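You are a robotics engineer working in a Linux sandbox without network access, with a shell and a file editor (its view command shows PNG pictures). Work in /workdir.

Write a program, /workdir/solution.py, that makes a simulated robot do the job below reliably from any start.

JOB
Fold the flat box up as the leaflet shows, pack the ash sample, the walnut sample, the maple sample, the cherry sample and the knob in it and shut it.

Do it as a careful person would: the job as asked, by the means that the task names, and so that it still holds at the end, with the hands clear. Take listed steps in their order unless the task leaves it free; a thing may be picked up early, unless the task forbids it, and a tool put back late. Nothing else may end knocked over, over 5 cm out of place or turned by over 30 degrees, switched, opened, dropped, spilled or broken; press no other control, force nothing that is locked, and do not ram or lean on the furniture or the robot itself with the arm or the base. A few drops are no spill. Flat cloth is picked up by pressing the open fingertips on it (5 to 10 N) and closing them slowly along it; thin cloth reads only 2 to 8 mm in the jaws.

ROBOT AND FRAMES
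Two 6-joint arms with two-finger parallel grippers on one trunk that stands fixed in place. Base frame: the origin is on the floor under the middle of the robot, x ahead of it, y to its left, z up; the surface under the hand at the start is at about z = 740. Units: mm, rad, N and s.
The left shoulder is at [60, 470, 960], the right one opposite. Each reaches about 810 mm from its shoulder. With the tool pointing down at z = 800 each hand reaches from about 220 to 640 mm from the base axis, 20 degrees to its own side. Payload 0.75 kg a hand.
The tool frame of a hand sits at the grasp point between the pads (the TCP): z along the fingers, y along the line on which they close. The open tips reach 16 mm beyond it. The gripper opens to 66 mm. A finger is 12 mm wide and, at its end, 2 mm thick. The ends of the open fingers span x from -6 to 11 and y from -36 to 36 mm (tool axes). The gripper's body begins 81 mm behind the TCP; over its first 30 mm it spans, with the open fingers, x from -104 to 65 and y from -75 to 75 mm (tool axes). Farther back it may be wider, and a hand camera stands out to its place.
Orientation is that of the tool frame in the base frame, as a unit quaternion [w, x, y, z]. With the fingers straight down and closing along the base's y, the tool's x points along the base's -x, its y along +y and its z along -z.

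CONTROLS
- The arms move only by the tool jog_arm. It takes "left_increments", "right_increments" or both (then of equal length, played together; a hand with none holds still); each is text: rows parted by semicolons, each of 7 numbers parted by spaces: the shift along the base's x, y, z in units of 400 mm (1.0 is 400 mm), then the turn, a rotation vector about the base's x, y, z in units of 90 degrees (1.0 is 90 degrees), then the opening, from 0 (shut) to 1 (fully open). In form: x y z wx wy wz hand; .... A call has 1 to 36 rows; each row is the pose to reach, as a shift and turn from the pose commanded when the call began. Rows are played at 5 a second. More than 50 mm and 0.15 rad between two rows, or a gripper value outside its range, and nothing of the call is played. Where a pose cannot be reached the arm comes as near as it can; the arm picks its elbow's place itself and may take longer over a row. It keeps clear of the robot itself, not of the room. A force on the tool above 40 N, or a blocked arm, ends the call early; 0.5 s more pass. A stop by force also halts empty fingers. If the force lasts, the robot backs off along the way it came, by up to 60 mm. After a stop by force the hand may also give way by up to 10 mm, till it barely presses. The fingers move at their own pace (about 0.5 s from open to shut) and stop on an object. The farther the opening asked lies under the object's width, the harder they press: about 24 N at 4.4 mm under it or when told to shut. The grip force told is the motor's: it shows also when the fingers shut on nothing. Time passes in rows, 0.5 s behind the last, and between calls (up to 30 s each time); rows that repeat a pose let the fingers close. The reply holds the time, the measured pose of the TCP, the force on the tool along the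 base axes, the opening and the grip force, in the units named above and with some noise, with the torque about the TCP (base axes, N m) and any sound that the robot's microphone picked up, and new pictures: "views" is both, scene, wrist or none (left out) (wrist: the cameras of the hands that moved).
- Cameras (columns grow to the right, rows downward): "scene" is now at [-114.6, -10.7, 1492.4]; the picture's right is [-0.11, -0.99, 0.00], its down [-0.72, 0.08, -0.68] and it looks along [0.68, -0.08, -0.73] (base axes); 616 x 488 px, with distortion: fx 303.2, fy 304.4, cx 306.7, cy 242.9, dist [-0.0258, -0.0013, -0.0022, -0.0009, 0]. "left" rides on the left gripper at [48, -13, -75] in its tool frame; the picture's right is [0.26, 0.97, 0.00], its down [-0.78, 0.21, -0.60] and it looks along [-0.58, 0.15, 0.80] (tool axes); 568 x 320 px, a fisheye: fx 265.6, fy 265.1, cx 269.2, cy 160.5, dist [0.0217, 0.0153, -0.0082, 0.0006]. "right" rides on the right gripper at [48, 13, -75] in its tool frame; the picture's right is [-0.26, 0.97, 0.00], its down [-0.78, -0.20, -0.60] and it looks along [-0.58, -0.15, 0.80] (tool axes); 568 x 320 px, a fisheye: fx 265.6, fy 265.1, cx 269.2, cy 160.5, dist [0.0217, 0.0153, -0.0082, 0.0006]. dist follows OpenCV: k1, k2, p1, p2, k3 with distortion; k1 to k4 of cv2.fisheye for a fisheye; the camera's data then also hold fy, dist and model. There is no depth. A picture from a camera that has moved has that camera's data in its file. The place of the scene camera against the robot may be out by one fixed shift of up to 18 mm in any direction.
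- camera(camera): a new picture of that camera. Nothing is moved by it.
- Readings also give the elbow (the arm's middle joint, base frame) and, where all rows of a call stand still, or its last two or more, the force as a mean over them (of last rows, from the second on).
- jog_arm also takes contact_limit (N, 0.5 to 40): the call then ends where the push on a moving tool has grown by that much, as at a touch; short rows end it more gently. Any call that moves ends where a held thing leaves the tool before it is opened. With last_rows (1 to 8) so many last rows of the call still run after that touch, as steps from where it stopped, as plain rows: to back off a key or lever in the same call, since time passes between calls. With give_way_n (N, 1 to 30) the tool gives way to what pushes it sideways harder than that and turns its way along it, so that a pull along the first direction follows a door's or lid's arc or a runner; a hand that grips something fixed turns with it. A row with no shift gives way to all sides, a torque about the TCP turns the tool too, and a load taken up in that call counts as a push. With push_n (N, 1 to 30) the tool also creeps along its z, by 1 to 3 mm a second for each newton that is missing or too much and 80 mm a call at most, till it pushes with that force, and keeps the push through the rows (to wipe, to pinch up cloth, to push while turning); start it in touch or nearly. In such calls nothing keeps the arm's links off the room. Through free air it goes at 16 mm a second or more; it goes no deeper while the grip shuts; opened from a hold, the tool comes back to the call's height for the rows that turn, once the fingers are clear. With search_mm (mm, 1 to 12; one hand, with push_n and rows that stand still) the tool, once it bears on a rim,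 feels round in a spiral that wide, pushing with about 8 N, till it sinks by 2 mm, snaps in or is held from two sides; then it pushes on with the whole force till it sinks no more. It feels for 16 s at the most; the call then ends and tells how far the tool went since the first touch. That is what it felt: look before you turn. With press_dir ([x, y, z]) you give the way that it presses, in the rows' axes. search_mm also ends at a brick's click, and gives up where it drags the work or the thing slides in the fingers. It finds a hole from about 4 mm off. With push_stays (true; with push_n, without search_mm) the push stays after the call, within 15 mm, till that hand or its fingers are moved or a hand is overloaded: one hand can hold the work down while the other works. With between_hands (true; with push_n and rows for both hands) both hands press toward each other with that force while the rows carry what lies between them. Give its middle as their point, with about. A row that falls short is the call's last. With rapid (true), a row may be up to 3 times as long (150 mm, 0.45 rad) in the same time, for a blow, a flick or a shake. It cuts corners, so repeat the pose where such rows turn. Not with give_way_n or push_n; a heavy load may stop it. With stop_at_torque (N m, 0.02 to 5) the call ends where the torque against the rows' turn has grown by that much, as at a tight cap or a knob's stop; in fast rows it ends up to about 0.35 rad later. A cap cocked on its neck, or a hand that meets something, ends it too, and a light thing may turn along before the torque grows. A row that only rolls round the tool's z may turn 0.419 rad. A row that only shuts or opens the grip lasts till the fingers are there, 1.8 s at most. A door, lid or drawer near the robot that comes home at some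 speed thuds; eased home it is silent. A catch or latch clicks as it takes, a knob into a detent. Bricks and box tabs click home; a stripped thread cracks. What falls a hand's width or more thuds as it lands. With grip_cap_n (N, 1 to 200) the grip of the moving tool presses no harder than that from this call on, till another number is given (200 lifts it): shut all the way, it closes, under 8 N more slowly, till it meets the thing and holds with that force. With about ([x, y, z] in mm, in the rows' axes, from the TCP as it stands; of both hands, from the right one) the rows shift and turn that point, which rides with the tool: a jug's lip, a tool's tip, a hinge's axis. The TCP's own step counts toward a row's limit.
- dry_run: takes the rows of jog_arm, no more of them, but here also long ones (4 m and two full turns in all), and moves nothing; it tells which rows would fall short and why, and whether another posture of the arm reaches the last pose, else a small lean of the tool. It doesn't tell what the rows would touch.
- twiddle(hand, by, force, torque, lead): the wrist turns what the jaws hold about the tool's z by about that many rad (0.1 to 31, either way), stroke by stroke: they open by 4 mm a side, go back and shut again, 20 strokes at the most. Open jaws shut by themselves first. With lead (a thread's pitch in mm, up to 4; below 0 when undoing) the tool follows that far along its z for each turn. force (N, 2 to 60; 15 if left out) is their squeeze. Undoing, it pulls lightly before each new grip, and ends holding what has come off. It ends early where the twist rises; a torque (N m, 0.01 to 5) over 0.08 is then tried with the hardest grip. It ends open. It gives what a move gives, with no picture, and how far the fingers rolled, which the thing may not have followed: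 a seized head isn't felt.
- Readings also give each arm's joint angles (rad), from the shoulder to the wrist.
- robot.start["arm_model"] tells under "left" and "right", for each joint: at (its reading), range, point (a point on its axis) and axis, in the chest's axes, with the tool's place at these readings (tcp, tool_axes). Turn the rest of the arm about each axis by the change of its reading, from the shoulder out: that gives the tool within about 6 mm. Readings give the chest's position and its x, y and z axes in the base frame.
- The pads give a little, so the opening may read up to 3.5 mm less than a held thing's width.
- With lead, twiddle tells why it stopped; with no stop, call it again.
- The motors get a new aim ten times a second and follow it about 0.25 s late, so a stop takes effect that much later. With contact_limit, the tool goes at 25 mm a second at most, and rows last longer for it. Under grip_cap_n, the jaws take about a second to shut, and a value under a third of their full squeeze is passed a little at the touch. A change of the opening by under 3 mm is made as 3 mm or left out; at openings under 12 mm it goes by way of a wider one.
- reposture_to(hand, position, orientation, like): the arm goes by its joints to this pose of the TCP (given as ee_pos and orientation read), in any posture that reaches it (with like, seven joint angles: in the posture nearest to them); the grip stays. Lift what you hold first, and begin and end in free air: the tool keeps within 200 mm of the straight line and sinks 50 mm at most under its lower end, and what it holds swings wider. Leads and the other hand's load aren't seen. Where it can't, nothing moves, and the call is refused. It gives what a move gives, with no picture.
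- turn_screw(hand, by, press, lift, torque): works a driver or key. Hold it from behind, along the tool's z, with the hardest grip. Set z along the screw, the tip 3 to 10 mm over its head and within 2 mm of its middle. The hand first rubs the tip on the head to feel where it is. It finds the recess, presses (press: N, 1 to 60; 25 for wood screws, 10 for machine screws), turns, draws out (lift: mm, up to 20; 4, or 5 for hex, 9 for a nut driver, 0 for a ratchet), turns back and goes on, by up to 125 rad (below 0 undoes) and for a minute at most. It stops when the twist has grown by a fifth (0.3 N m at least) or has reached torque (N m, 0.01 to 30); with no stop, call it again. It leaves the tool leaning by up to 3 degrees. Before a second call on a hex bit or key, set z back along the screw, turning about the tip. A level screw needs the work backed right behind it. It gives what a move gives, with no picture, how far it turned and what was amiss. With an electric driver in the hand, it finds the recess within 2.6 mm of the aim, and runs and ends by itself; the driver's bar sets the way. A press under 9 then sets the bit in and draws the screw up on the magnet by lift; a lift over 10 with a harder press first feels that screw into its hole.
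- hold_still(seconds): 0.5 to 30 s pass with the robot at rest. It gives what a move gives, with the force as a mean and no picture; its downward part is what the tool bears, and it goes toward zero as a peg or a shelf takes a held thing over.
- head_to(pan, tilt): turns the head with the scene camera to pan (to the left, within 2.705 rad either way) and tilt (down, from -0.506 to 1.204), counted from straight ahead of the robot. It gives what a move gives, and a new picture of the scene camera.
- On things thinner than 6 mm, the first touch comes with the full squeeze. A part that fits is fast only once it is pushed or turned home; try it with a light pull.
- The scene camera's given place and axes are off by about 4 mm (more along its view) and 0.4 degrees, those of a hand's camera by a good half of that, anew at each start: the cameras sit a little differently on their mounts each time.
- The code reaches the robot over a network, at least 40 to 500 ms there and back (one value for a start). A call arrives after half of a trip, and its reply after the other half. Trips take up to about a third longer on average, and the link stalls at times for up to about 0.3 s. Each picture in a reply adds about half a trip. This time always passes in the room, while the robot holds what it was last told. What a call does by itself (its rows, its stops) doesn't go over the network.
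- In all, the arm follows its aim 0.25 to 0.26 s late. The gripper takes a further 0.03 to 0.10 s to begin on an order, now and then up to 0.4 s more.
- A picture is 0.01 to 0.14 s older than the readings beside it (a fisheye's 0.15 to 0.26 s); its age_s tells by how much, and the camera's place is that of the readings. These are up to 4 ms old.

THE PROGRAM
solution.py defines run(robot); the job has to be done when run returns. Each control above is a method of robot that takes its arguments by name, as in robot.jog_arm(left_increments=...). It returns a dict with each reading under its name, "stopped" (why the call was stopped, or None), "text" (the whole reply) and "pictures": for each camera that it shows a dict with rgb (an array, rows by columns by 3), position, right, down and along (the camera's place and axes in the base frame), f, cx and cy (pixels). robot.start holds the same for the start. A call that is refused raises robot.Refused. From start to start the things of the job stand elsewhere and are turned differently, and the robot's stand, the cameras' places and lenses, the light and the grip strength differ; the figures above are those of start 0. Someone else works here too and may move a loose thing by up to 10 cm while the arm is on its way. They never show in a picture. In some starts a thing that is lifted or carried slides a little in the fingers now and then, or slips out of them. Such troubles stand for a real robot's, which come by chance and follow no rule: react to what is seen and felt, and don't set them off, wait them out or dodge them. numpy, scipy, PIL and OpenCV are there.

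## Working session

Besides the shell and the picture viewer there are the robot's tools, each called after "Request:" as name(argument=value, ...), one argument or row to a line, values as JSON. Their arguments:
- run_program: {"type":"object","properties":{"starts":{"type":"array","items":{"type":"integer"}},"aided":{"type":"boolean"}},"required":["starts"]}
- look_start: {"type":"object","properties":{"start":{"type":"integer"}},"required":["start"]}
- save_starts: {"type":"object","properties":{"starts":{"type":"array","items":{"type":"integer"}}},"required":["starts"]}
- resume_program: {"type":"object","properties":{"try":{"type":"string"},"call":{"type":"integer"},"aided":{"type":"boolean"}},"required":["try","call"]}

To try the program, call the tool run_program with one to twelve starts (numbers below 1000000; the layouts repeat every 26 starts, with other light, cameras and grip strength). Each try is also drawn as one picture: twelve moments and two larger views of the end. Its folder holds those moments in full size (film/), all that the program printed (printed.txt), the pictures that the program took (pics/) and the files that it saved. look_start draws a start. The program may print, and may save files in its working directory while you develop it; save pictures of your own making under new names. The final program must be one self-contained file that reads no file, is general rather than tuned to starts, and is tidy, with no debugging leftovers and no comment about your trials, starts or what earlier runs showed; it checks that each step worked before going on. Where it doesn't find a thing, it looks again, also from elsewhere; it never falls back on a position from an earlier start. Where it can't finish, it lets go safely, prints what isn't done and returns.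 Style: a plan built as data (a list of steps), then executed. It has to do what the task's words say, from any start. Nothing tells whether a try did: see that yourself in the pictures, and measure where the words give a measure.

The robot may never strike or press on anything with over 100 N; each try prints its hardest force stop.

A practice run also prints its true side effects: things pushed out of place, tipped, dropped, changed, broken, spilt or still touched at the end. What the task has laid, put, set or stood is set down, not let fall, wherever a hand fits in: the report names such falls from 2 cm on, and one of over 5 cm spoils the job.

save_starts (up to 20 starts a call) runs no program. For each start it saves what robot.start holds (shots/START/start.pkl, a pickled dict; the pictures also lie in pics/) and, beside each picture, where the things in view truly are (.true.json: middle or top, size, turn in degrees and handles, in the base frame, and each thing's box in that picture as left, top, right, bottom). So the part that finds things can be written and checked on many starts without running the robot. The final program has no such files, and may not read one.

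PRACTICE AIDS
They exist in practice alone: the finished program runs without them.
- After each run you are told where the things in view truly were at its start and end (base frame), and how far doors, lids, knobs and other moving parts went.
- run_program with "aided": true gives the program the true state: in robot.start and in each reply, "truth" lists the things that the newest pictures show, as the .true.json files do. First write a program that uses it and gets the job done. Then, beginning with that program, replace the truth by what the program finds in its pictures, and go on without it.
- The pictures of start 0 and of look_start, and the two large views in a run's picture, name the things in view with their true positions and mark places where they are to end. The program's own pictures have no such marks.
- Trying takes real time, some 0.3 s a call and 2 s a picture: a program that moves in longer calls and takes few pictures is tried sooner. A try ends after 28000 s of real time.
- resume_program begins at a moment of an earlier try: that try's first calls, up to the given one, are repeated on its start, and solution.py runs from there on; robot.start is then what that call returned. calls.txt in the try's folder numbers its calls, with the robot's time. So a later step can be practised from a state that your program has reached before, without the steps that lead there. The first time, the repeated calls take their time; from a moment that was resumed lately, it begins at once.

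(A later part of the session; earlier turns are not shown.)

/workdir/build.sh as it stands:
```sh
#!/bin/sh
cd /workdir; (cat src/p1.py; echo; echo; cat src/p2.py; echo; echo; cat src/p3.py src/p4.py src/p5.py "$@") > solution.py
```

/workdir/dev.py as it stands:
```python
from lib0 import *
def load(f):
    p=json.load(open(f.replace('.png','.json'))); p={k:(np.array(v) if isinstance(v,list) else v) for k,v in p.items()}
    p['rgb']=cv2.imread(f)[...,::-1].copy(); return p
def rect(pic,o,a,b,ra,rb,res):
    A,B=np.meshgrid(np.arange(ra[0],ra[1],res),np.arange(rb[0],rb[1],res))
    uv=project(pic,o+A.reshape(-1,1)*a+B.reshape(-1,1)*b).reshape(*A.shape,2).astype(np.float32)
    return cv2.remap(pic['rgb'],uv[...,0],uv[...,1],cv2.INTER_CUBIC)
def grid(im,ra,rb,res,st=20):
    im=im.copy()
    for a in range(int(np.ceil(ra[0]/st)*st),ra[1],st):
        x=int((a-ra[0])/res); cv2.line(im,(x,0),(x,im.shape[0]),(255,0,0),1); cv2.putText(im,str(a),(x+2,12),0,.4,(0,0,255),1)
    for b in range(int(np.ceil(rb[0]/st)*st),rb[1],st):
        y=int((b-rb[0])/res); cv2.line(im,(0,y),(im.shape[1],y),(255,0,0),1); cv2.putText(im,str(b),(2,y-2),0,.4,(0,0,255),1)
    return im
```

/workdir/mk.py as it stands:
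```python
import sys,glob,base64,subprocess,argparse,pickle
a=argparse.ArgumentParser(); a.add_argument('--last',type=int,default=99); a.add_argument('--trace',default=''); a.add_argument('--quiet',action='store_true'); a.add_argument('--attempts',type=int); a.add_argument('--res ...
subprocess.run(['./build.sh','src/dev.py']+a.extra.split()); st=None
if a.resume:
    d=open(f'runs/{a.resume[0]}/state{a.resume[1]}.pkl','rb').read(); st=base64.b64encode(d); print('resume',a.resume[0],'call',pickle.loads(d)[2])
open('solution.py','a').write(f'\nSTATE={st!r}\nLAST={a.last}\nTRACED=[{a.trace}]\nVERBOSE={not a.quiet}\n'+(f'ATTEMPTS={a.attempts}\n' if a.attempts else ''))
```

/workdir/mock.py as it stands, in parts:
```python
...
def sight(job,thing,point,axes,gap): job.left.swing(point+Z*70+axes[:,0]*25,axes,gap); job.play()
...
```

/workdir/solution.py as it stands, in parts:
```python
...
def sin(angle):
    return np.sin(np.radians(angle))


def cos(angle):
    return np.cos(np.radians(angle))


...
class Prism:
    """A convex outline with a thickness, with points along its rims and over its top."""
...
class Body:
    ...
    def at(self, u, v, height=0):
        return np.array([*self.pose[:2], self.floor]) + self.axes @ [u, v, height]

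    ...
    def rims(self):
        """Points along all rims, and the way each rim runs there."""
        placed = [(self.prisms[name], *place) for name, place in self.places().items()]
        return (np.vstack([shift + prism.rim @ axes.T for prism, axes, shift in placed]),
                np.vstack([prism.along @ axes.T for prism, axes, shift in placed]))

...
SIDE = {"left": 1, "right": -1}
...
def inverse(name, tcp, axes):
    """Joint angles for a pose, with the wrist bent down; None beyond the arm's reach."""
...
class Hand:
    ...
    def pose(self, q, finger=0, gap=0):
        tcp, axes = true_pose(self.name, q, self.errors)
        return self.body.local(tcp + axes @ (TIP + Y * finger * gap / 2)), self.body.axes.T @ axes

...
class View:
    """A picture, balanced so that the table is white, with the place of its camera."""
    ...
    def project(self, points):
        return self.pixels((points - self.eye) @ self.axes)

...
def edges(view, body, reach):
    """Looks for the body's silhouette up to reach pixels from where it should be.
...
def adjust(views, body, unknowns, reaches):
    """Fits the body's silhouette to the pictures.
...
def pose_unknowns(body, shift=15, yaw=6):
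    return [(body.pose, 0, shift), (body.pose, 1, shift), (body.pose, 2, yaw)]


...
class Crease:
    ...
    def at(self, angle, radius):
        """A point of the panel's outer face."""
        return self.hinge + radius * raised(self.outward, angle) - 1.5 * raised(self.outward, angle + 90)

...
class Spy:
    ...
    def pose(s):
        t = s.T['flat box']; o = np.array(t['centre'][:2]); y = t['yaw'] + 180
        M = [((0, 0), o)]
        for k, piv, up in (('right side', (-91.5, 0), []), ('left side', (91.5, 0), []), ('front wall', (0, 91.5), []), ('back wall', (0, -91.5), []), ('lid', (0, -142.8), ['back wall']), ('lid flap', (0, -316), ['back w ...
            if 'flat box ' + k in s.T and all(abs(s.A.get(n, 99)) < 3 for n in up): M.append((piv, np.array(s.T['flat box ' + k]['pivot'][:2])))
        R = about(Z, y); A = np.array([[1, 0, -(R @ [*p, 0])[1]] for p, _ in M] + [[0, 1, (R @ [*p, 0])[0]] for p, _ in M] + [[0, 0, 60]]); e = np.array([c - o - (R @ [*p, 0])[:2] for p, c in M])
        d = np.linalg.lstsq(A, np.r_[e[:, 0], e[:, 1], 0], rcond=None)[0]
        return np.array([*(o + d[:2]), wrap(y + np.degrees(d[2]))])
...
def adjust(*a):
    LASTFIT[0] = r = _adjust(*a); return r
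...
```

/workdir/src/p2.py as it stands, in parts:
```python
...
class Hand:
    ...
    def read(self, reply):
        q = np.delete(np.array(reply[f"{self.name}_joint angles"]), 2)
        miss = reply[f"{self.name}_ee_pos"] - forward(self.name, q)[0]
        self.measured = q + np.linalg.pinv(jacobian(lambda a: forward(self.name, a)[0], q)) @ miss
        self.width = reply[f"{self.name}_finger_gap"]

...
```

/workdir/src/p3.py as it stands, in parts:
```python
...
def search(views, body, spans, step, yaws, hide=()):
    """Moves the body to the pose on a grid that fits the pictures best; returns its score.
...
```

Request:
run_program(
  starts=[0,5,18,19],
  aided=true,
)

```text
start 0: the program ran to its end; ended at 435 s after 214 calls; force stops 0; side effects: sample box is still touched; picture: runs/044_start0/film.png
truly, at the start (base frame, mm): flat box middle [487.0, -220.0, 741.0], turned 165.0 degrees; ash sample middle [352.0, 46.0, 749.0], turned -116.0 degrees; flat box inside top [486.0, -221.0, 743.0], turned 165.0 degrees; walnut sample middle [488.0, 50.0, 749.0], turned -113.0 degrees; maple sample middle [623.0, 78.0, 749.0], turned -93.0 degrees; cherry sample middle [423.0, 172.0, 749.0], turned -74.0 degrees; knob middle [562.0, 181.0, 754.0], turned -76.0 degrees; flat box right side middle [374.0, -190.0, 741.0], turned to 0.0 degrees (shut 90.0, open 0.0); flat box right front ear middle [403.0, -77.0, 741.0], turned to -0.0 degrees (shut 90.0, open 0.0); flat box right back ear middle [344.0, -303.0, 741.0], turned to 0.0 degrees (shut 90.0, open 0.0); flat box front wall middle [517.0, -106.0, 741.0], turned to -0.0 degrees (shut 90.0, open 0.0); flat box back wall middle [457.0, -333.0, 741.0], turned to -0.0 degrees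 (shut 90.0, open 0.0); flat box wall top middle [524.0, -78.0, 741.0], turned to -0.0 degrees (shut 90.0, open 0.0); flat box right lid wing middle [325.0, -418.0, 741.0], turned to 0.0 degrees (shut 90.0, open 0.0); flat box inner wall middle [531.0, -51.0, 741.0], turned to -0.0 degrees (shut 90.0, open 0.0); flat box lid middle [429.0, -442.0, 741.0], turned to 0.0 degrees (shut 90.0, open 0.0)
truly, at the end (base frame, mm): flat box middle [446.0, -53.0, 741.0], turned 176.0 degrees; ash sample middle [398.0, 306.0, 749.0], turned 180.0 degrees; flat box inside top [446.0, -55.0, 743.0], turned 176.0 degrees; walnut sample middle [538.0, 307.0, 749.0], turned -180.0 degrees; cherry sample middle [332.0, 308.0, 749.0], turned 180.0 degrees; knob middle [468.0, 301.0, 754.0], turned -135.0 degrees; flat box right back ear middle [374.0, -136.0, 770.0], turned to 90.8 degrees (shut 90.0, open 0.0); flat box left side middle [563.0, -61.0, 742.0], turned to 0.0 degrees (shut 90.0, open 0.0); flat box front wall middle [454.0, 64.0, 742.0], turned to 0.0 degrees (shut 90.0, open 0.0); flat box right side middle [352.0, -47.0, 767.0], turned to 83.9 degrees (shut 90.0, open 0.0); flat box left front ear middle [571.0, 56.0, 742.0], turned to 0.0 degrees (shut 90.0, open 0.0); flat box wall top middle [456.0, 93.0, 742.0], turned to 0.0 degrees (shut 90.0, open 0.0); flat box back wall middle [438.0, -170.0, 742.0], turned to 0.0 degrees (shut 90.0, open 0.0); flat box inner wall middle [458.0, 121.0, 742.0], turned to -0.0 degrees (shut 90.0, open 0.0); flat box left back ear middle [555.0, -177.0, 742.0], turned to 0.0 degrees (shut 90.0, open 0.0); flat box right front ear middle [345.0, 68.0, 765.0], turned to -30.7 degrees (shut 90.0, open 0.0)
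truly, parts that move: flat box right side turns from 90 (shut) to 0 (open) degrees: 0 at the start, 0 to 156.8 on the way, 83.9 at the end; flat box right front ear turns from 90 (shut) to 0 (open) degrees: -0 at the start, -64.1 to -0 on the way, -30.7 at the end; flat box right back ear turns from 90 (shut) to 0 (open) degrees: 0 at the start, -64 to 168.8 on the way, 90.8 at the end; flat box front wall turns from 90 (shut) to 0 (open) degrees: -0 at the start, -0 to -0 on the way, 0 at the end; flat box back wall turns from 90 (shut) to 0 (open) degrees: -0 at the start, -0 to -0 on the way, 0 at the end; flat box wall top turns from 90 (shut) to 0 (open) degrees: -0 at the start, -0 to -0 on the way, 0 at the end; flat box right lid wing turns from 90 (shut) to 0 (open) degrees: 0 at the start, 0 to 0.1 on the way, 0.1 at the end; flat box inner wall turns from 90 (shut) to 0 (open) degrees: -0 at the start, -0 to -0 on the way, -0 at the end
.0 err[-0.7 -3.2  0.   0.   0. ]
   look62  [ 485.3 -219.6  -14.9] err[-0.2 -0.1 -0. ] fit[256]/[3] 
   sight65 ash sample [351.9  45.6 -26. ] before[-4.7 -1.2 -4.   0.   0. ] after[ 1.2 -0.6  0.   0.   0. ] fit[78]/[0]
   put74 ash sample w47.0 err[ 3.3 -1.2  0.   0.   0. ]
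   look76  [ 485.3 -219.6  -14.9] err[-0.2 -0.  -0. ] fit[256]/[3] 
   sight79 knob [556.3 183.  -30.9] before[-16.7  -1.2   0.    0.5   0. ] after[-4.3  1.8  0.   0.5  0. ] fit[10]/[14]
   put88 knob w32.1 err[1.3 3.8 0.  0.5 0. ]
   look90  [ 485.3 -219.6  -14.9] err[-0.2 -0.  -0. ] fit[256]/[3] 
   sight93 walnut sample [488.1  50.2 -23.2] before[-2.7  0.8 -7.   0.   0. ] after[ 1.5  0.1 -0.2  0.   0. ] fit[78]/[0]
   put102 walnut sample w47.0 err[ 1.3 -2.2  0.   0.   0. ]
   look104  [ 485.3 -219.6  -14.9] err[-0.2 -0.  -0. ] fit[256]/[3] 
   sight107 maple sample [623.3  79.4  -3.8] before[ 0.3 -0.2  3.   0.   0. ] after[ 1.6  1.2 -0.8  0.   0. ] fit[66]/[0]
   look114  [ 485.3 -219.6  -14.9] err[-0.2 -0.  -0. ] fit[256]/[3] 
   sight117 maple sample [517.  188.8 -19. ] before[-2.7 -4.2 -0.3  0.   0. ] after[ 0.4  0.7 -0.   0.   0. ] fit[79]/[0]
   put126 maple sample w47.0 err[1.3 1.8 0.  0.  0. ]
   look128  [ 485.3 -219.6  -14.9] err[-0.2 -0.1 -0. ] fit[256]/[3] 
OK 1 clear a place to fold call 129 t 273.2 cpu 10 
   look130  [ 485.4 -219.6  -14.9] err[-0.1 -0.1 -0. ] fit[255]/[3] 
   look133 r [ 485.3 -219.2  -14.9] err[-0.2  0.4  0. ] fit[282 133]/[3 3] 
   look143  [463.2 -77.   -5.8] err[-10.3  21.7   3.7] fit[263]/[2] 
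   look146 r [463.5 -77.2  -5.7] err[-10.1  21.5   3.7] fit[253  86]/[2 1] 
   look156  [451.7 -54.8  -4. ] err[-13.2  24.4   4.5] fit[262]/[3] 
   look159 r [451.6 -54.7  -4. ] err[-13.4  24.5   4.5] fit[253 134]/[2 2] 
   look166  [444.1 -54.   -4.2] err[-14.9  24.7   4.9] fit[263]/[2] 
   look169 l [444.7 -54.   -4.2] err[-0.4  0.3 -0. ] fit[240 123]/[ 3 20] 
   look175 r [443.9 -53.9  -4.2] err[-1.1 -0.1 -0.1] fit[183  92]/[ 2 16] 
   lift185 squeeze 7 rest 12 hinge [-91.7   5.    2.2] ns=10
   bent199 159 torque 371 F[  4.2   0.  -10.5] ns=157 nfe=-64 nbe=-64
   look203 lr [444.4 -53.   -4. ] err[-0.9  0.1  0.1] fit[247  94  80]/[0 7 3] ns 87/87 nfe -32/-31 nbe -30/-31
OK 2 fold the near side call 203 t 406.8 cpu 3 ns=87 nfe=-31 nbe=-31
   look206 r [445.3 -52.5  -4.2] err[-0.   0.6  0. ] fit[244 131]/[0 3] 
   look214 r [444.9 -52.2  -4.1] err[-0.4  0.8  0.1] fit[257  67]/[0 7] nbe 95/91
OK 3 fold the near back ear call 214 t 434.3 cpu 1 ns=84 nbe=91

start 5: the program ran to its end; ended at 457 s after 246 calls; force stops 0; side effects: none; picture: runs/044_start5/film.png
truly, at the start (base frame, mm): flat box middle [391.0, -219.0, 741.0], turned 151.0 degrees; ash sample middle [309.0, 2.0, 749.0], turned -69.0 degrees; flat box inside top [391.0, -221.0, 743.0], turned 151.0 degrees; walnut sample middle [409.0, 50.0, 749.0], turned -97.0 degrees; maple sample middle [551.0, -8.0, 749.0], turned -126.0 degrees; cherry sample middle [414.0, 144.0, 749.0], turned -70.0 degrees; knob middle [558.0, 159.0, 754.0], turned -91.0 degrees; flat box right front ear middle [347.0, -59.0, 741.0], turned to -0.0 degrees (shut 90.0, open 0.0); flat box right side middle [289.0, -162.0, 741.0], turned to 0.0 degrees (shut 90.0, open 0.0); flat box inner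 wall middle [477.0, -67.0, 741.0], turned to -0.0 degrees (shut 90.0, open 0.0); flat box right back ear middle [232.0, -263.0, 741.0], turned to 0.0 degrees (shut 90.0, open 0.0); flat box wall top middle [463.0, -92.0, 741.0], turned to -0.0 degrees (shut 90.0, open 0.0); flat box front wall middle [449.0, -117.0, 741.0], turned to -0.0 degrees (shut 90.0, open 0.0); flat box back wall middle [334.0, -321.0, 741.0], turned to -0.0 degrees (shut 90.0, open 0.0); flat box right lid wing middle [184.0, -369.0, 741.0], turned to 0.0 degrees (shut 90.0, open 0.0); flat box left side middle [494.0, -277.0, 741.0], turned to 0.0 degrees (shut 90.0, open 0.0)
truly, at the end (base frame, mm): flat box middle [451.0, -57.0, 742.0], turned 174.0 degrees; ash sample middle [400.0, 304.0, 749.0], turned 180.0 degrees; flat box inside top [451.0, -59.0, 743.0], turned 174.0 degrees; walnut sample middle [465.0, 305.0, 749.0], turned 179.0 degrees; maple sample middle [602.0, 303.0, 749.0], turned 180.0 degrees; cherry sample middle [330.0, 306.0, 749.0], turned 180.0 degrees; knob middle [538.0, 299.0, 754.0], turned -89.0 degrees; flat box right lid wing middle [318.0, -276.0, 742.0], turned to 0.1 degrees (shut 90.0, open 0.0); flat box lid middle [425.0, -285.0, 741.0], turned to 0.0 degrees (shut 90.0, open 0.0); flat box lid flap middle [413.0, -392.0, 741.0], turned to 0.0 degrees (shut 90.0, open 0.0); flat box right back ear middle [321.0, -160.0, 742.0], turned to 0.0 degrees (shut 90.0, open 0.0); flat box back wall middle [438.0, -174.0, 742.0], turned to -0.0 degrees (shut 90.0, open 0.0); flat box left lid wing middle [531.0, -301.0, 742.0], turned to 0.1 degrees (shut 90.0, open 0.0); flat box inner wall middle [470.0, 116.0, 742.0], turned to 0.0 degrees (shut 90.0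, open 0.0); flat box right front ear middle [348.0, 73.0, 742.0], turned to 0.0 degrees (shut 90.0, open 0.0); flat box left back ear middle [554.0, -186.0, 742.0], turned to 0.0 degrees (shut 90.0, open 0.0)
truly, parts that move: flat box right front ear turns from 90 (shut) to 0 (open) degrees: -0 at the start, -0 to -0 on the way, 0 at the end; flat box right side turns from 90 (shut) to 0 (open) degrees: 0 at the start, 0 to 0 on the way, 0 at the end; flat box inner wall turns from 90 (shut) to 0 (open) degrees: -0 at the start, -0 to -0 on the way, 0 at the end; flat box right back ear turns from 90 (shut) to 0 (open) degrees: 0 at the start, 0 to 0 on the way, 0 at the end; flat box wall top turns from 90 (shut) to 0 (open) degrees: -0 at the start, -0 to -0 on the way, 0 at the end; flat box front wall turns from 90 (shut) to 0 (open) degrees: -0 at the start, -0 to -0 on the way, -0 at the end; flat box back wall turns from 90 (shut) to 0 (open) degrees: -0 at the start, -0 to -0 on the way, -0 at the end; flat box right lid wing turns from 90 (shut) to 0 (open) degrees: 0 at the start, 0 to 0.1 on the way, 0.1 at the end
le [412.1  52.7  -6.7] before[-3.   4.1 -8.   0.   0. ] after[ 0.  -0.1  0.3  0.   0. ] fit[78]/[0]
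   put96 walnut sample w46.8 err[-0.  -2.9  1.   0.   0. ]
   look98  [ 394.2 -216.   -29.3] err[-0.1  0.   0. ] fit[188]/[5] 
   sight101 knob [559.1 166.6 -91.9] before[-2.  -2.9  0.   0.5  0. ] after[-1.9  4.8  0.   0.5  0. ] fit[10]/[13]
   put110 knob w32.2 err[-3.   3.1  0.   0.5  0. ]
   look112  [ 394.3 -216.   -29.3] err[-0.  0.  0.] fit[188]/[5] 
   sight115 ash sample [553.3  -5.  -36.2] before[ 147.  -318.9   60.     0.     0. ] after[ 150.3 -311.8   53.8    0.     0. ] fit[63]/[1]
   look125  [ 394.2 -216.   -29.3] err[-0.1  0.   0. ] fit[189]/[5] 
   sight128 ash sample [522.3 183.2 -40.8] before[ 111.  -122.9   49.7    0.     0. ] after[ 119.3 -123.7   49.2    0.     0. ] fit[77]/[0]
   put137 ash sample w46.8 err[202.   -1.9   0.    0.    0. ]
   look139  [ 394.3 -216.   -29.3] err[-0.  0. -0.] fit[187]/[5] 
OK 1 clear a place to fold call 140 t 269.7 cpu 10 
   look141  [ 394.3 -215.9  -29.3] err[0.  0.1 0. ] fit[187]/[5] 
   look144 r [ 394.1 -215.8  -29.4] err[-0.2  0.2 -0.1] fit[168 113]/[ 5 32] 
   look151  [455.5 -68.5  -9.5] err[ 4.7 22.9 -0.3] fit[255]/[5] 
   look154 r [455.4 -68.7  -9.5] err[ 4.6 22.7 -0.3] fit[240 134]/[ 7 11] 
   look161  [456.8 -54.7  -7. ] err[ 4.7 24.7 -0.6] fit[257]/[4] 
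   look164 r [456.5 -54.8  -7. ] err[ 4.5 24.6 -0.6] fit[243 132]/[ 5 19] 
   look171  [455.2 -54.5  -7. ] err[ 4.4 24.9 -0.5] fit[257]/[4] 
   look174 r [455.  -54.9  -7. ] err[ 4.2 24.5 -0.5] fit[243 134]/[ 4 12] 
   look181  [454.5 -54.7  -6.9] err[ 4.1 24.8 -0.3] fit[258]/[2] 
   look184 r [454.6 -54.9  -6.9] err[ 4.3 24.6 -0.3] fit[244 129]/[ 3 28] 
   look191  [454.6 -54.5  -6.9] err[ 4.  24.9 -0.4] fit[256]/[4] 
fold the near side: the box does not stay where it is put
   look200  [454.8 -54.5  -6.9] err[-0.2  0.4  0. ] fit[255]/[4] 
   look203 r [454.5 -54.7  -6.9] err[-0.4  0.2  0. ] fit[243 132]/[ 5 23] 
   look210  [455.1 -54.3  -6.7] err[-0.2  0.3 -0. ] fit[254]/[5] 
   look213 r [454.9 -54.4  -6.8] err[-0.4  0.1 -0. ] fit[241 135]/[ 5 12] 
   look222  [453.9 -54.4  -6.7] err[-0.3  0.3  0.1] fit[252]/[5] 
   look225 r [453.7 -54.7  -6.7] err[-0.5  0.1  0.1] fit[239 130]/[ 5 26] 
   look235  [453.6 -54.1  -6.4] err[-0.7  0.4  0.2] fit[254]/[5] 
   look238 l [453.1 -54.2  -6.4] err[-0.6  0.1  0.1] fit[236 122]/[ 5 15] 
fold the near side: the left hand cannot reach [500. -39. 759.]
FAILED 2 fold the near side call 246 t 457.2 cpu 3

start 18: the program ran to its end; ended at 490 s after 268 calls; force stops 0; side effects: none; picture: runs/044_start18/film.png
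truly, at the start (base frame, mm): flat box middle [454.0, -186.0, 741.0], turned 146.0 degrees; ash sample middle [361.0, 77.0, 749.0], turned -79.0 degrees; flat box inside top [453.0, -188.0, 743.0], turned 146.0 degrees; walnut sample middle [504.0, 67.0, 749.0], turned -102.0 degrees; maple sample middle [622.0, 73.0, 749.0], turned -79.0 degrees; cherry sample middle [453.0, 178.0, 749.0], turned -112.0 degrees; knob middle [599.0, 180.0, 754.0], turned -113.0 degrees; flat box right side middle [357.0, -120.0, 741.0], turned to 0.0 degrees (shut 90.0, open 0.0); flat box right back ear middle [291.0, -217.0, 741.0], turned to 0.0 degrees (shut 90.0, open 0.0); flat box back wall middle [388.0, -283.0, 741.0], turned to -0.0 degrees (shut 90.0, open 0.0); flat box right front ear middle [423.0, -23.0, 741.0], turned to -0.0 degrees (shut 90.0, open 0.0); flat box front wall middle [519.0, -89.0, 741.0], turned to -0.0 degrees (shut 90.0, open 0.0); flat box left side middle [550.0, -252.0, 741.0], turned to 0.0 degrees (shut 90.0, open 0.0); flat box wall top middle [536.0, -65.0, 741.0], turned to -0.0 degrees (shut 90.0, open 0.0); flat box right lid wing middle [234.0, -318.0, 741.0], turned to 0.0 degrees (shut 90.0, open 0.0); flat box left back ear middle [485.0, -349.0, 741.0], turned to 0.0 degrees (shut 90.0, open 0.0)
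truly, at the end (base frame, mm): flat box middle [452.0, -60.0, 742.0], turned 174.0 degrees; ash sample middle [399.0, 308.0, 749.0], turned -180.0 degrees; flat box inside top [452.0, -61.0, 743.0], turned 174.0 degrees; walnut sample middle [466.0, 307.0, 749.0], turned -180.0 degrees; maple sample middle [603.0, 307.0, 749.0], turned -180.0 degrees; cherry sample middle [328.0, 308.0, 749.0], turned -180.0 degrees; knob middle [536.0, 290.0, 754.0], turned -175.0 degrees; flat box right lid wing middle [321.0, -280.0, 742.0], turned to 0.1 degrees (shut 90.0, open 0.0); flat box lid middle [428.0, -288.0, 741.0], turned to 0.0 degrees (shut 90.0, open 0.0); flat box lid flap middle [417.0, -395.0, 742.0], turned to 0.0 degrees (shut 90.0, open 0.0); flat box right back ear middle [323.0, -164.0, 742.0], turned to 0.0 degrees (shut 90.0, open 0.0); flat box back wall middle [440.0, -176.0, 742.0], turned to -0.0 degrees (shut 90.0, open 0.0); flat box left lid wing middle [534.0, -302.0, 742.0], turned to 0.1 degrees (shut 90.0, open 0.0); flat box inner wall middle [470.0, 114.0, 742.0], turned to -0.0 degrees (shut 90.0, open 0.0); flat box left back ear middle [556.0, -188.0, 742.0], turned to 0.0 degrees (shut 90.0, open 0.0); flat box right front ear middle [348.0, 69.0, 742.0], turned to 0.0 degrees (shut 90.0, open 0.0)
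truly, parts that move: flat box right side turns from 90 (shut) to 0 (open) degrees: 0 at the start, 0 to 0 on the way, 0 at the end; flat box right back ear turns from 90 (shut) to 0 (open) degrees: 0 at the start, 0 to 0 on the way, 0 at the end; flat box back wall turns from 90 (shut) to 0 (open) degrees: -0 at the start, -0 to -0 on the way, -0 at the end; flat box right front ear turns from 90 (shut) to 0 (open) degrees: -0 at the start, -0 to -0 on the way, 0 at the end; flat box front wall turns from 90 (shut) to 0 (open) degrees: -0 at the start, -0 to -0 on the way, 0 at the end; flat box left side turns from 90 (shut) to 0 (open) degrees: 0 at the start, 0 to 0 on the way, 0 at the end; flat box wall top turns from 90 (shut) to 0 (open) degrees: -0 at the start, -0 to -0 on the way, 0 at the end; flat box right lid wing turns from 90 (shut) to 0 (open) degrees: 0 at the start, 0 to 0.1 on the way, 0.1 at the end
nut sample w46.7 err[ 0.8 -1.1  0.   0.   0. ]
   look92  [ 455.  -187.1  -34.2] err[ 0.2 -0.  -0. ] fit[180]/[29] 
   sight95 knob [596.7 182.1 -28.3] before[-8.2  3.9  0.   0.5  0. ] after[-3.5  3.   0.   0.5  0. ] fit[12]/[10]
   put104 knob w30.7 err[ 0.8 15.9  0.   0.5  0. ]
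   look106  [ 455.1 -186.9  -34.2] err[ 0.3  0.1 -0. ] fit[179]/[29] 
   sight109 maple sample [624.9  72.8  10.8] before[-4.2  2.9  4.   0.   0. ] after[ 1.7  0.7 -0.2  0.   0. ] fit[77]/[0]
   look116  [ 455.1 -186.9  -34.2] err[ 0.3  0.1 -0. ] fit[180]/[29] 
   sight119 maple sample [517.2 192.5 -13.3] before[2.8 3.9 0.8 0.  0. ] after[-0.   0.4 -0.3  0.   0. ] fit[78]/[0]
   put128 maple sample w46.7 err[ 0.8 -1.1  0.   0.   0. ]
   look130  [ 455.1 -187.   -34.2] err[ 0.3  0.1 -0. ] fit[178]/[29] 
OK 1 clear a place to fold call 131 t 257.1 cpu 10 
   look132  [ 454.9 -187.   -34.3] err[ 0.1  0.1 -0. ] fit[180]/[28] 
   look135 r [ 454.5 -186.7  -34.3] err[-0.3  0.3 -0.1] fit[172 123]/[27 10] 
   look145  [483.5 -72.  -19.1] err[-1.8 19.4  2.2] fit[243]/[17] 
   look148 r [483.4 -72.2 -19.1] err[-1.9 19.1  2.3] fit[230 135]/[18  6] 
   look158  [480.8 -51.9 -16.3] err[-3.3 22.6  2.7] fit[249]/[10] 
   look161 r [480.8 -52.3 -16.3] err[-3.3 22.3  2.7] fit[239 136]/[10  8] 
   look171  [475.2 -56.9 -14.9] err[-5.9 22.2  3.1] fit[165]/[19] 
   look174 r [476.8 -57.4 -15.1] err[-4.3 21.7  2.9] fit[239 136]/[10  6] 
   look184  [476.2 -54.4 -15.1] err[-5.4 22.6  3. ] fit[193]/[18] 
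   look187 r [477.6 -55.1 -15.3] err[-4.1 21.9  2.8] fit[236 136]/[10  7] 
   look197  [470.8 -59.1 -13.3] err[-6.  21.6  3. ] fit[251]/[7] 
fold the near side: the box does not stay where it is put
   look206  [471.1 -59.1 -13.3] err[-5.7 21.6  3. ] fit[250]/[7] 
   look209 r [471.2 -59.3 -13.3] err[-5.6 21.4  3. ] fit[240 137]/[7 7] 
   look216  [468.  -54.9 -12.9] err[-7.  22.4  3.4] fit[252]/[10] 
   look219 r [468.5 -55.3 -12.9] err[-6.5 22.   3.4] fit[239 135]/[9 8] 
   look229  [463.8 -65.6 -10.5] err[-7.8 20.5  3.2] fit[253]/[5] 
   look232 r [464.1 -65.9 -10.5] err[-7.6 20.2  3.3] fit[249 135]/[3 7] 
   look242  [458.7 -49.1  -8.8] err[-9.9 23.2  3.9] fit[257]/[4] 
   look245 r [459.3 -49.3  -8.8] err[-9.3 22.9  3.9] fit[249 133]/[ 3 11] 
   look255  [452.3 -60.3  -6.1] err[-11.6  21.4   4. ] fit[267]/[3] 
   look258 l [452.9 -60.7  -6.1] err[-0.2  0.4 -0.1] fit[247 127]/[ 4 17] 
fold the near side: the left hand cannot reach [500. -46. 747.]
FAILED 2 fold the near side call 268 t 490.1 cpu 5

start 19: the program ran to its end; ended at 657 s after 311 calls; force stops 0; side effects: sample box is still touched; picture: runs/044_start19/film.png
truly, at the start (base frame, mm): flat box middle [498.0, -255.0, 741.0], turned -156.0 degrees; ash sample middle [307.0, -45.0, 749.0], turned -91.0 degrees; flat box inside top [498.0, -256.0, 743.0], turned -156.0 degrees; walnut sample middle [453.0, 15.0, 749.0], turned -62.0 degrees; maple sample middle [571.0, 35.0, 749.0], turned -51.0 degrees; cherry sample middle [319.0, 51.0, 749.0], turned -97.0 degrees; knob middle [576.0, 156.0, 754.0], turned -91.0 degrees; flat box right front ear middle [343.0, -195.0, 741.0], turned to -0.0 degrees (shut 90.0, open 0.0); flat box front wall middle [450.0, -147.0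, 741.0], turned to -0.0 degrees (shut 90.0, open 0.0); flat box right side middle [391.0, -302.0, 741.0], turned to 0.0 degrees (shut 90.0, open 0.0); flat box wall top middle [438.0, -121.0, 741.0], turned to -0.0 degrees (shut 90.0, open 0.0); flat box inner wall middle [427.0, -95.0, 741.0], turned to -0.0 degrees (shut 90.0, open 0.0); flat box left front ear middle [557.0, -100.0, 741.0], turned to -0.0 degrees (shut 90.0, open 0.0); flat box right back ear middle [439.0, -409.0, 741.0], turned to 0.0 degrees (shut 90.0, open 0.0); flat box left side middle [605.0, -207.0, 741.0], turned to 0.0 degrees (shut 90.0, open 0.0); flat box back wall middle [546.0, -362.0, 741.0], turned to -0.0 degrees (shut 90.0, open 0.0)
truly, at the end (base frame, mm): flat box middle [422.0, -62.0, 741.0], turned -174.0 degrees; ash sample middle [405.0, 306.0, 749.0], turned -180.0 degrees; flat box inside top [423.0, -64.0, 743.0], turned -174.0 degrees; walnut sample middle [473.0, 307.0, 749.0], turned 180.0 degrees; maple sample middle [609.0, 302.0, 749.0], turned 180.0 degrees; cherry sample middle [333.0, 305.0, 749.0], turned 180.0 degrees; knob middle [539.0, 291.0, 754.0], turned -149.0 degrees; flat box right back ear middle [366.0, -156.0, 769.0], turned to 91.1 degrees (shut 90.0, open 0.0); flat box left side middle [539.0, -51.0, 742.0], turned to 0.0 degrees (shut 90.0, open 0.0); flat box front wall middle [411.0, 55.0, 742.0], turned to 0.0 degrees (shut 90.0, open 0.0); flat box right side middle [329.0, -71.0, 767.0], turned to 85.6 degrees (shut 90.0, open 0.0); flat box left front ear middle [527.0, 66.0, 742.0], turned to 0.0 degrees (shut 90.0, open 0.0); flat box wall top middle [408.0, 83.0, 742.0], turned to 0.0 degrees (shut 90.0, open 0.0); flat box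 back wall middle [434.0, -179.0, 742.0], turned to 0.0 degrees (shut 90.0, open 0.0); flat box inner wall middle [405.0, 112.0, 742.0], turned to -0.0 degrees (shut 90.0, open 0.0); flat box left back ear middle [550.0, -167.0, 742.0], turned to 0.0 degrees (shut 90.0, open 0.0)
truly, parts that move: flat box right front ear turns from 90 (shut) to 0 (open) degrees: -0 at the start, -62 to -0 on the way, -29.6 at the end; flat box front wall turns from 90 (shut) to 0 (open) degrees: -0 at the start, -0 to -0 on the way, 0 at the end; flat box right side turns from 90 (shut) to 0 (open) degrees: 0 at the start, 0 to 156.1 on the way, 85.6 at the end; flat box wall top turns from 90 (shut) to 0 (open) degrees: -0 at the start, -0 to -0 on the way, 0 at the end; flat box inner wall turns from 90 (shut) to 0 (open) degrees: -0 at the start, -0 to -0 on the way, -0 at the end; flat box left front ear turns from 90 (shut) to 0 (open) degrees: -0 at the start, -0 to -0 on the way, 0 at the end; flat box right back ear turns from 90 (shut) to 0 (open) degrees: 0 at the start, -62 to 167.8 on the way, 91.1 at the end; flat box left side turns from 90 (shut) to 0 (open) degrees: 0 at the start, 0 to 0 on the way, 0 at the end
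    24.1] err[0.2 0.  0. ] fit[190]/[2] 
OK 1 clear a place to fold call 128 t 284.5 cpu 8 
   look129  [ 495.  -250.9   24.2] err[0.3 0.1 0.1] fit[188]/[2] 
   look132 r [ 494.9 -250.8   24.1] err[ 0.1  0.2 -0. ] fit[229 138]/[1 4] 
   look142  [412.7 -96.6  17. ] err[-0.9  1.2  0.1] fit[273]/[2] 
   look145 r [413.3 -96.9  16.9] err[-0.4  0.9  0. ] fit[265 136]/[1 2] 
   look153  [400.1 -69.7  14.7] err[-2.3  5.5  0.2] fit[275]/[2] 
   look156 r [400.4 -70.1  14.6] err[-2.   5.1  0.1] fit[261 135]/[3 3] 
   look166  [409.6 -56.8  10.6] err[ 1.5  7.6 -1. ] fit[277]/[3] 
   look169 r [409.9 -56.8  10.5] err[ 1.7  7.6 -1. ] fit[264 136]/[3 2] 
   look176  [407.1 -59.    9.9] err[ 0.8  7.1 -0.9] fit[276]/[4] 
   look179 r [407.4 -59.1   9.8] err[ 1.1  7.  -0.9] fit[266 137]/[3 5] 
   look186  [412.4 -52.9   9.1] err[ 2.2  8.4 -1.3] fit[277]/[3] 
fold the near side: the box does not stay where it is put
   look195  [412.2 -52.9   9.1] err[-1.3  1.4  0.1] fit[274]/[4] 
   look198 r [413.  -53.2   9. ] err[-0.6  1.2 -0. ] fit[261 138]/[3 1] 
   look208  [413.2 -52.6   9. ] err[-1.   1.5 -0.1] fit[277]/[4] 
   look211 r [413.6 -52.9   9. ] err[-0.6  1.2 -0.1] fit[260 138]/[7 2] 
   look218  [421.4 -58.3   6.2] err[ 1.6  1.  -0.9] fit[278]/[4] 
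   look221 l [421.9 -58.6   6.1] err[-1.   1.3  0. ] fit[261 125]/[ 4 19] 
   look227 r [422.2 -59.3   6. ] err[-0.7  0.8 -0. ] fit[206 103]/[ 2 10] 
   lift237 squeeze 7 rest 12 hinge [-91.5   5.    2. ] ns=10
   bent251 158 torque 288 F[ 3.6  0.  -9. ] nfe=-62 ns=156 nbe=-62
   look255 lr [422.1 -58.6   6.3] err[-0.9  0.9  0.2] fit[254  94  77]/[3 4 6] ns 88/88 nfe -32/-30 nbe -29/-30
OK 2 fold the near side call 255 t 537.8 cpu 5 nfe=-30 ns=88 nbe=-30
   look258  [423.  -59.1   6.3] err[-0.6  1.1 -0.1] fit[306]/[3] 
   look261 r [423.4 -59.2   6.3] err[-0.4  1.2  0. ] fit[292 148]/[ 4 12] 
   look271  [419.4 -55.2   6. ] err[-1.3  2.1  0.1] fit[312]/[5] 
   look274 r [419.8 -55.8   6. ] err[-0.9  1.5  0.1] fit[297 144]/[ 3 12] 
   look284  [421.6 -54.3   6.3] err[-0.7  1.8 -0.1] fit[312]/[3] 
   look287 r [421.5 -54.7   6.3] err[-0.8  1.4 -0. ] fit[293 142]/[ 4 13] 
   look294  [418.8 -57.8   5.7] err[-1.6  1.6  0.3] fit[314]/[3] 
   look297 l [418.7 -57.6   5.7] err[-1.2  1.8  0.1] fit[294 126]/[ 4 36] 
   look303 r [419.7 -57.4   5.5] err[ 0.2  1.5 -0.1] fit[262 116]/[2 7] 
   look311 r [419.5 -57.7   5.6] err[ 0.4  1.1 -0.1] fit[273  67]/[2 8] nbe 95/91
OK 3 fold the near back ear call 311 t 655.6 cpu 2 ns=86 nbe=91
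```

```bash
cd /workdir && ls -la --time-style=full-iso runs/044_start*/printed.txt && ls runs/044_start18/pics | sed -n '1,6p;50,70p' | tr '\n' ' ' && head -12 runs/044_start18/printed.txt | cut -c1-200; grep -h -E "STOP|>>|gauge|OK 0|: the" runs/044_start*/printed.txt | cut -c1-200; ls -la src
```

```text
-rw-r--r-- 1 agent agent 2802 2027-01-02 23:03:04.437589284 +0000 runs/044_start0/printed.txt
-rw-r--r-- 1 agent agent 3278 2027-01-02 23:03:42.333591095 +0000 runs/044_start18/printed.txt
-rw-r--r-- 1 agent agent 4000 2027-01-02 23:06:49.401600038 +0000 runs/044_start19/printed.txt
-rw-r--r-- 1 agent agent 3191 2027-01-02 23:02:47.285588464 +0000 runs/044_start5/printed.txt
000_left.json 000_left.png 000_right.json 000_right.png 000_scene.json 000_scene.png 063_scene.png 064_scene.json 064_scene.png 065_scene.json 065_scene.png 068_left.json 068_left.png 081_scene.json 081_scene.png 082_scene.json 082_scene.png 084_left.json 084_left.png 097_scene.json 097_scene.png 098_scene.json 098_scene.png 100_left.json 100_left.png 113_scene.json 113_scene.png    gauge [ 1.2 -0.9  0. ] fit 2294 179
OK 0 calibrate the arms call 49 t 103.1 cpu 9 
   look50  [ 455.1 -187.   -34.2] err[ 0.3  0.  -0. ] fit[179]/[30] 
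   sight53 cherry sample [453.8 177.9 -21.8] before[-0.2  2.9  7.   0.   0. ] after[-0.4  0.8  0.2  0.   0. ] fit[78]/[0]
   put62 cherry sample w46.7 err[ 0.8 -2.1  0.   0.   0. ]
   look64  [ 455.  -187.1  -34.3] err[ 0.3 -0.  -0.1] fit[180]/[29] 
   sight67 ash sample [362.6  76.2  10.5] before[-1.2  4.9  4.   0.   0. ] after[ 0.4  0.1 -0.5  0.   0. ] fit[71]/[0]
   put76 ash sample w46.7 err[-0.2 -2.1  0.   0.   0. ]
   look78  [ 455.1 -186.9  -34.3] err[ 0.3  0.1 -0.1] fit[178]/[29] 
   sight81 walnut sample [506.4  66.6 -11.7] before[-0.2 -0.1 -3.   0.   0. ] after[1.2 0.5 0.3 0.  0. ] fit[78]/[0]
   put90 walnut sample w46.7 err[ 0.8 -1.1  0.   0.   0. ]
   look92  [ 455.  -187.1  -34.2] err[ 0.2 -0.  -0. ] fit[180]/[29] 
   gauge [-1.3  0.2 -0.3] fit 2343 144
OK 0 calibrate the arms call 47 t 107.2 cpu 9 
   gauge [ 1.2 -0.9  0. ] fit 2294 179
OK 0 calibrate the arms call 49 t 103.1 cpu 9 
fold the near side: the box does not stay where it is put
fold the near side: the left hand cannot reach [500. -46. 747.]
   gauge [-2.8  3.5  0. ] fit 2294 181
OK 0 calibrate the arms call 43 t 102.4 cpu 8 
fold the near side: the box does not stay where it is put
   gauge [3.  2.9 0. ] fit 2332 250
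OK 0 calibrate the arms call 55 t 110.8 cpu 10 
fold the near side: the box does not stay where it is put
fold the near side: the left hand cannot reach [500. -39. 759.]
total 104
drwxr-xr-x 2 agent agent  4096 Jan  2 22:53 .
drwxr-xr-x 7 agent agent  4096 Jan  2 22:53 ..
-rw-r--r-- 1 agent agent  6388 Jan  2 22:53 dev.py
-rw-r--r-- 1 agent agent  8479 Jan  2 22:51 p1.py
-rw-r--r-- 1 agent agent 12948 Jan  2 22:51 p2.py
-rw-r--r-- 1 agent agent 12791 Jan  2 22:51 p3.py
-rw-r--r-- 1 agent agent 18338 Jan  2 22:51 p4.py
-rw-r--r-- 1 agent agent 21211 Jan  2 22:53 p5.py
```

```bash
cd /workdir; grep -h "sight.*knob" runs/044_start*/printed.txt | cut -c1-60; ls runs/044_start0/pics | grep left.png | tr '\n' ' '; ls runs/044_start5/pics | grep left.png | tr '\n' ' '; python3 - <<'EOF'
import cv2,numpy as np,glob,re
ims=[]
for s in (0,5,18):
    n=int(re.search(r'sight(\d+) knob',open(f'runs/044_start{s}/printed.txt').read()).group(1))
    f=sorted(glob.glob(f'runs/044_start{s}/pics/*_left.png'),key=lambda f:abs(int(f.split('/')[-1][:3])-n))[0]; print(f)
    ims.append(cv2.resize(cv2.imread(f)[120:320,180:400],None,fx=1.6,fy=1.6,interpolation=cv2.INTER_CUBIC))
cv2.imwrite('pics/m.png',np.hstack(ims))
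EOF
```

```text
   sight79 knob [556.3 183.  -30.9] before[-16.7  -1.2   0. 
   sight95 knob [596.7 182.1 -28.3] before[-8.2  3.9  0.   0
   sight89 knob [567.6 163.2 -31.1] before[-2.2  2.5  0.   0
   sight101 knob [559.1 166.6 -91.9] before[-2.  -2.9  0.   
000_left.png 035_left.png 037_left.png 040_left.png 042_left.png 045_left.png 048_left.png 051_left.png 053_left.png 056_left.png 066_left.png 082_left.png 099_left.png 115_left.png 131_left.png 142_left.png 197_left.png 232_left.png 000_left.png 045_left.png 047_left.png 050_left.png 052_left.png 055_left.png 057_left.png 060_left.png 062_left.png 065_left.png 075_left.png 091_left.png 107_left.png 123_left.png 139_left.png 153_left.png 265_left.png runs/044_start0/pics/082_left.png
runs/044_start5/pics/107_left.png
runs/044_start18/pics/100_left.png
```

View /workdir/pics/m.png

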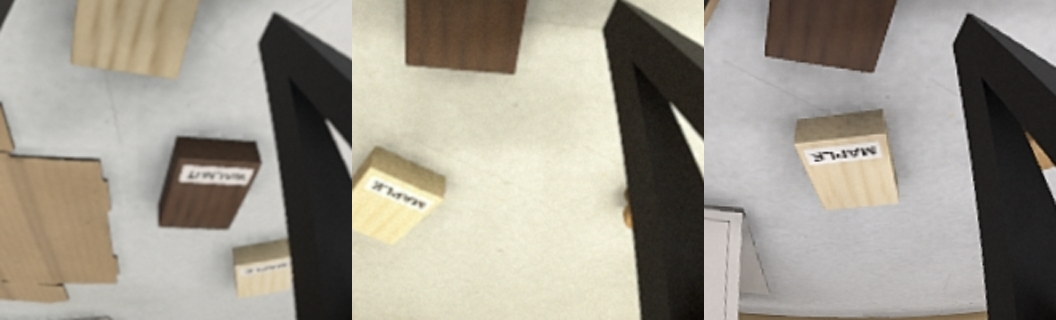

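```bash
cd /workdir && python3 - <<'EOF'
import cv2,numpy as np,glob,re
ims=[]
for s in (0,5,18):
    L=[l for l in open(f'runs/044_start{s}/printed.txt') if 'sight' in l]; k=[i for i,l in enumerate(L) if 'knob' in l][-1]
    F=sorted(glob.glob(f'runs/044_start{s}/pics/*_left.png')); F=[f for f in F if int(f.split('/')[-1][:3])<190]; f=F[len(F)-len(L)+k]; print(f,len(L))
    ims.append(cv2.resize(cv2.imread(f)[20:200,200:400],None,fx=1.75,fy=1.75,interpolation=cv2.INTER_CUBIC))
cv2.imwrite('pics/m.png',np.hstack(ims))
EOF
grep -E "sight|put" runs/044_start5/printed.txt | cut -c1-150|head -5
```

```text
runs/044_start0/pics/099_left.png 6
runs/044_start5/pics/123_left.png 6
runs/044_start18/pics/116_left.png 6
   sight59 cherry sample [416.2 146.8  20.1] before[ 1.  -2.9 -5.   0.   0. ] after[-0.9 -0.   0.1  0.   0. ] fit[65]/[0]
   put68 cherry sample w46.8 err[-3.  -3.9  0.   0.   0. ]
   sight73 maple sample [310.2   3.8  20.7] before[-241.    11.1   51.     0.     0. ] after[-243.8    8.9   56.7    0.     0. ] fit[51]/[0]
   put82 maple sample w46.8 err[-154.   310.1  -54.     0.     0. ]
   sight87 walnut sample [412.1  52.7  -6.7] before[-3.   4.1 -8.   0.   0. ] after[ 0.  -0.1  0.3  0.   0. ] fit[78]/[0]
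```

View /workdir/pics/m.png

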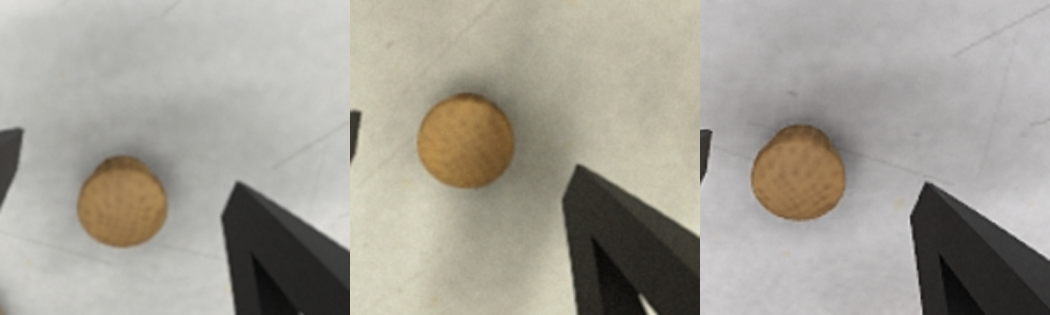

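```bash
cd /workdir && cat > off2.py <<'EOF'
from solution import *
import pickle,json,glob,re
np.set_printoptions(precision=1,suppress=True,linewidth=200)
class H: pass
def state(run,k):
    return pickle.load(open(f'runs/{run}/state{k}.pkl','rb'))[1]
def load(f,st):
    j=json.load(open(f[:-3]+'json')); j={k:(np.array(v) if isinstance(v,list) else v) for k,v in j.items()}; j['rgb']=cv2.imread(f)[...,::-1].copy(); name=f[:-4].split('_')[-1]; j.setdefault('model','pinhole')
    if 'f' not in j: j['f']=j['fx']
    if name=='scene': return View(j,None,st['misc'][0])
    s=SIDE[name]; M=np.array([[.26*s,.97,0],[-.78,.205*s,-.6],[-.58,.15*s,.8]]).T; u,_,vt=np.linalg.svd(M); M=u@vt
    R=np.column_stack([j[a] for a in('right','down','along')])@M.T; u,_,vt=np.linalg.svd(R); R=u@vt
    h=H(); h.name=name; h.measured=inverse(name,j['position']-R@[48,-13*s,-75],R); h.errors=st['objects'][1 if name=='left' else 2]['errors']
    return View(j,h)
def overlay(v,bodies,scale=1):
    im=np.clip(v.rgb[...,::-1]*220,0,255).astype(np.uint8).copy(); im=cv2.resize(im,None,fx=scale,fy=scale)
    for b in bodies:
        for p in ((v.project(b.rims()[0])+.5)*scale-.5).round().astype(int): cv2.circle(im,tuple(map(int,p)),0,(0,0,255))
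    return im
EOF
cat > t2.py <<'EOF'
from off2 import *
class Knob(Thing):
    def __init__(s,d,lo,hi,foot):
        super().__init__('knob',34,34,27); c=lambda d:[(d/2*cos(a),d/2*sin(a)) for a in range(0,360,15)]
        s.prisms={'cap':Prism(c(d),hi-lo,3),'foot':Prism(c(foot),lo,3)}; s.z={'cap':(lo+hi)/2,'foot':lo/2}
    def places(s): return {k:(s.axes,s.at(0,0,z)) for k,z in s.z.items()}
D=[]
for s,f,t in ((0,'099',(562,181)),(5,'123',(558,159)),(18,'116',(599,180))):
    st=state(f'044_start{s}',0); v=load(f'runs/044_start{s}/pics/{f}_left.png',st); v.slack_doubt=v.slack_doubt/10; g,g0=st['misc'][1:3]; D.append((v,np.array(t)+g[:2]+np.radians(g[2])*np.array([-(t[1]-g0[1]),t[0]-g0[0]])))
R=[]
for d in (32,33,34):
  for lo,hi in ((10,27),(14,27),(17,27),(20,27),(14,22),(17,24),(20,24),(18,21)):
    for foot in (18,21,24):
        k=Knob(d,lo,hi,foot); e=[];a=b=0;r=[]
        for v,t in D:
            k.pose[:]=*t,0; v.slack[:]=0; x,y=adjust([v],k,pose_unknowns(k,4,.01),(10,6,4)); a+=x[0]; b+=y[0]; e.append(k.pose[:2]-t); i,p,n,_=edges(v,k,4); r+=list(((v.project(k.rims()[0][i])-p)*n).sum(1))
        R.append((np.sqrt(np.mean(np.square(r))),d,lo,hi,foot,a,b,np.ravel(e)))
for r in sorted(R,key=lambda r:r[0])[:8]: print('%.2f'%r[0],*r[1:])
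EOF
python3 t2.py
```

```text
0.43 33 14 22 24 81 1 [-2.   1.6 -1.3  1.1  0.6  1.4]
0.46 34 18 21 24 88 0 [-2.   1.6 -1.2  1.2  0.2  1.4]
0.50 33 17 24 24 87 0 [-2.8  1.8 -1.3  1.7 -0.5  1.7]
0.54 32 17 24 24 88 0 [-2.7  1.7 -1.4  1.7 -0.2  1.6]
0.55 32 20 27 21 82 6 [-4.6  2.3 -1.6  3.2 -2.3  2.3]
0.58 33 20 24 24 80 7 [-3.1  1.9 -1.4  2.2 -0.6  1.7]
0.62 33 17 24 21 76 6 [-3.5  1.9 -1.4  2.1 -0.9  1.8]
0.64 33 20 24 21 83 6 [-3.6  2.  -1.5  2.4 -1.3  2. ]
```

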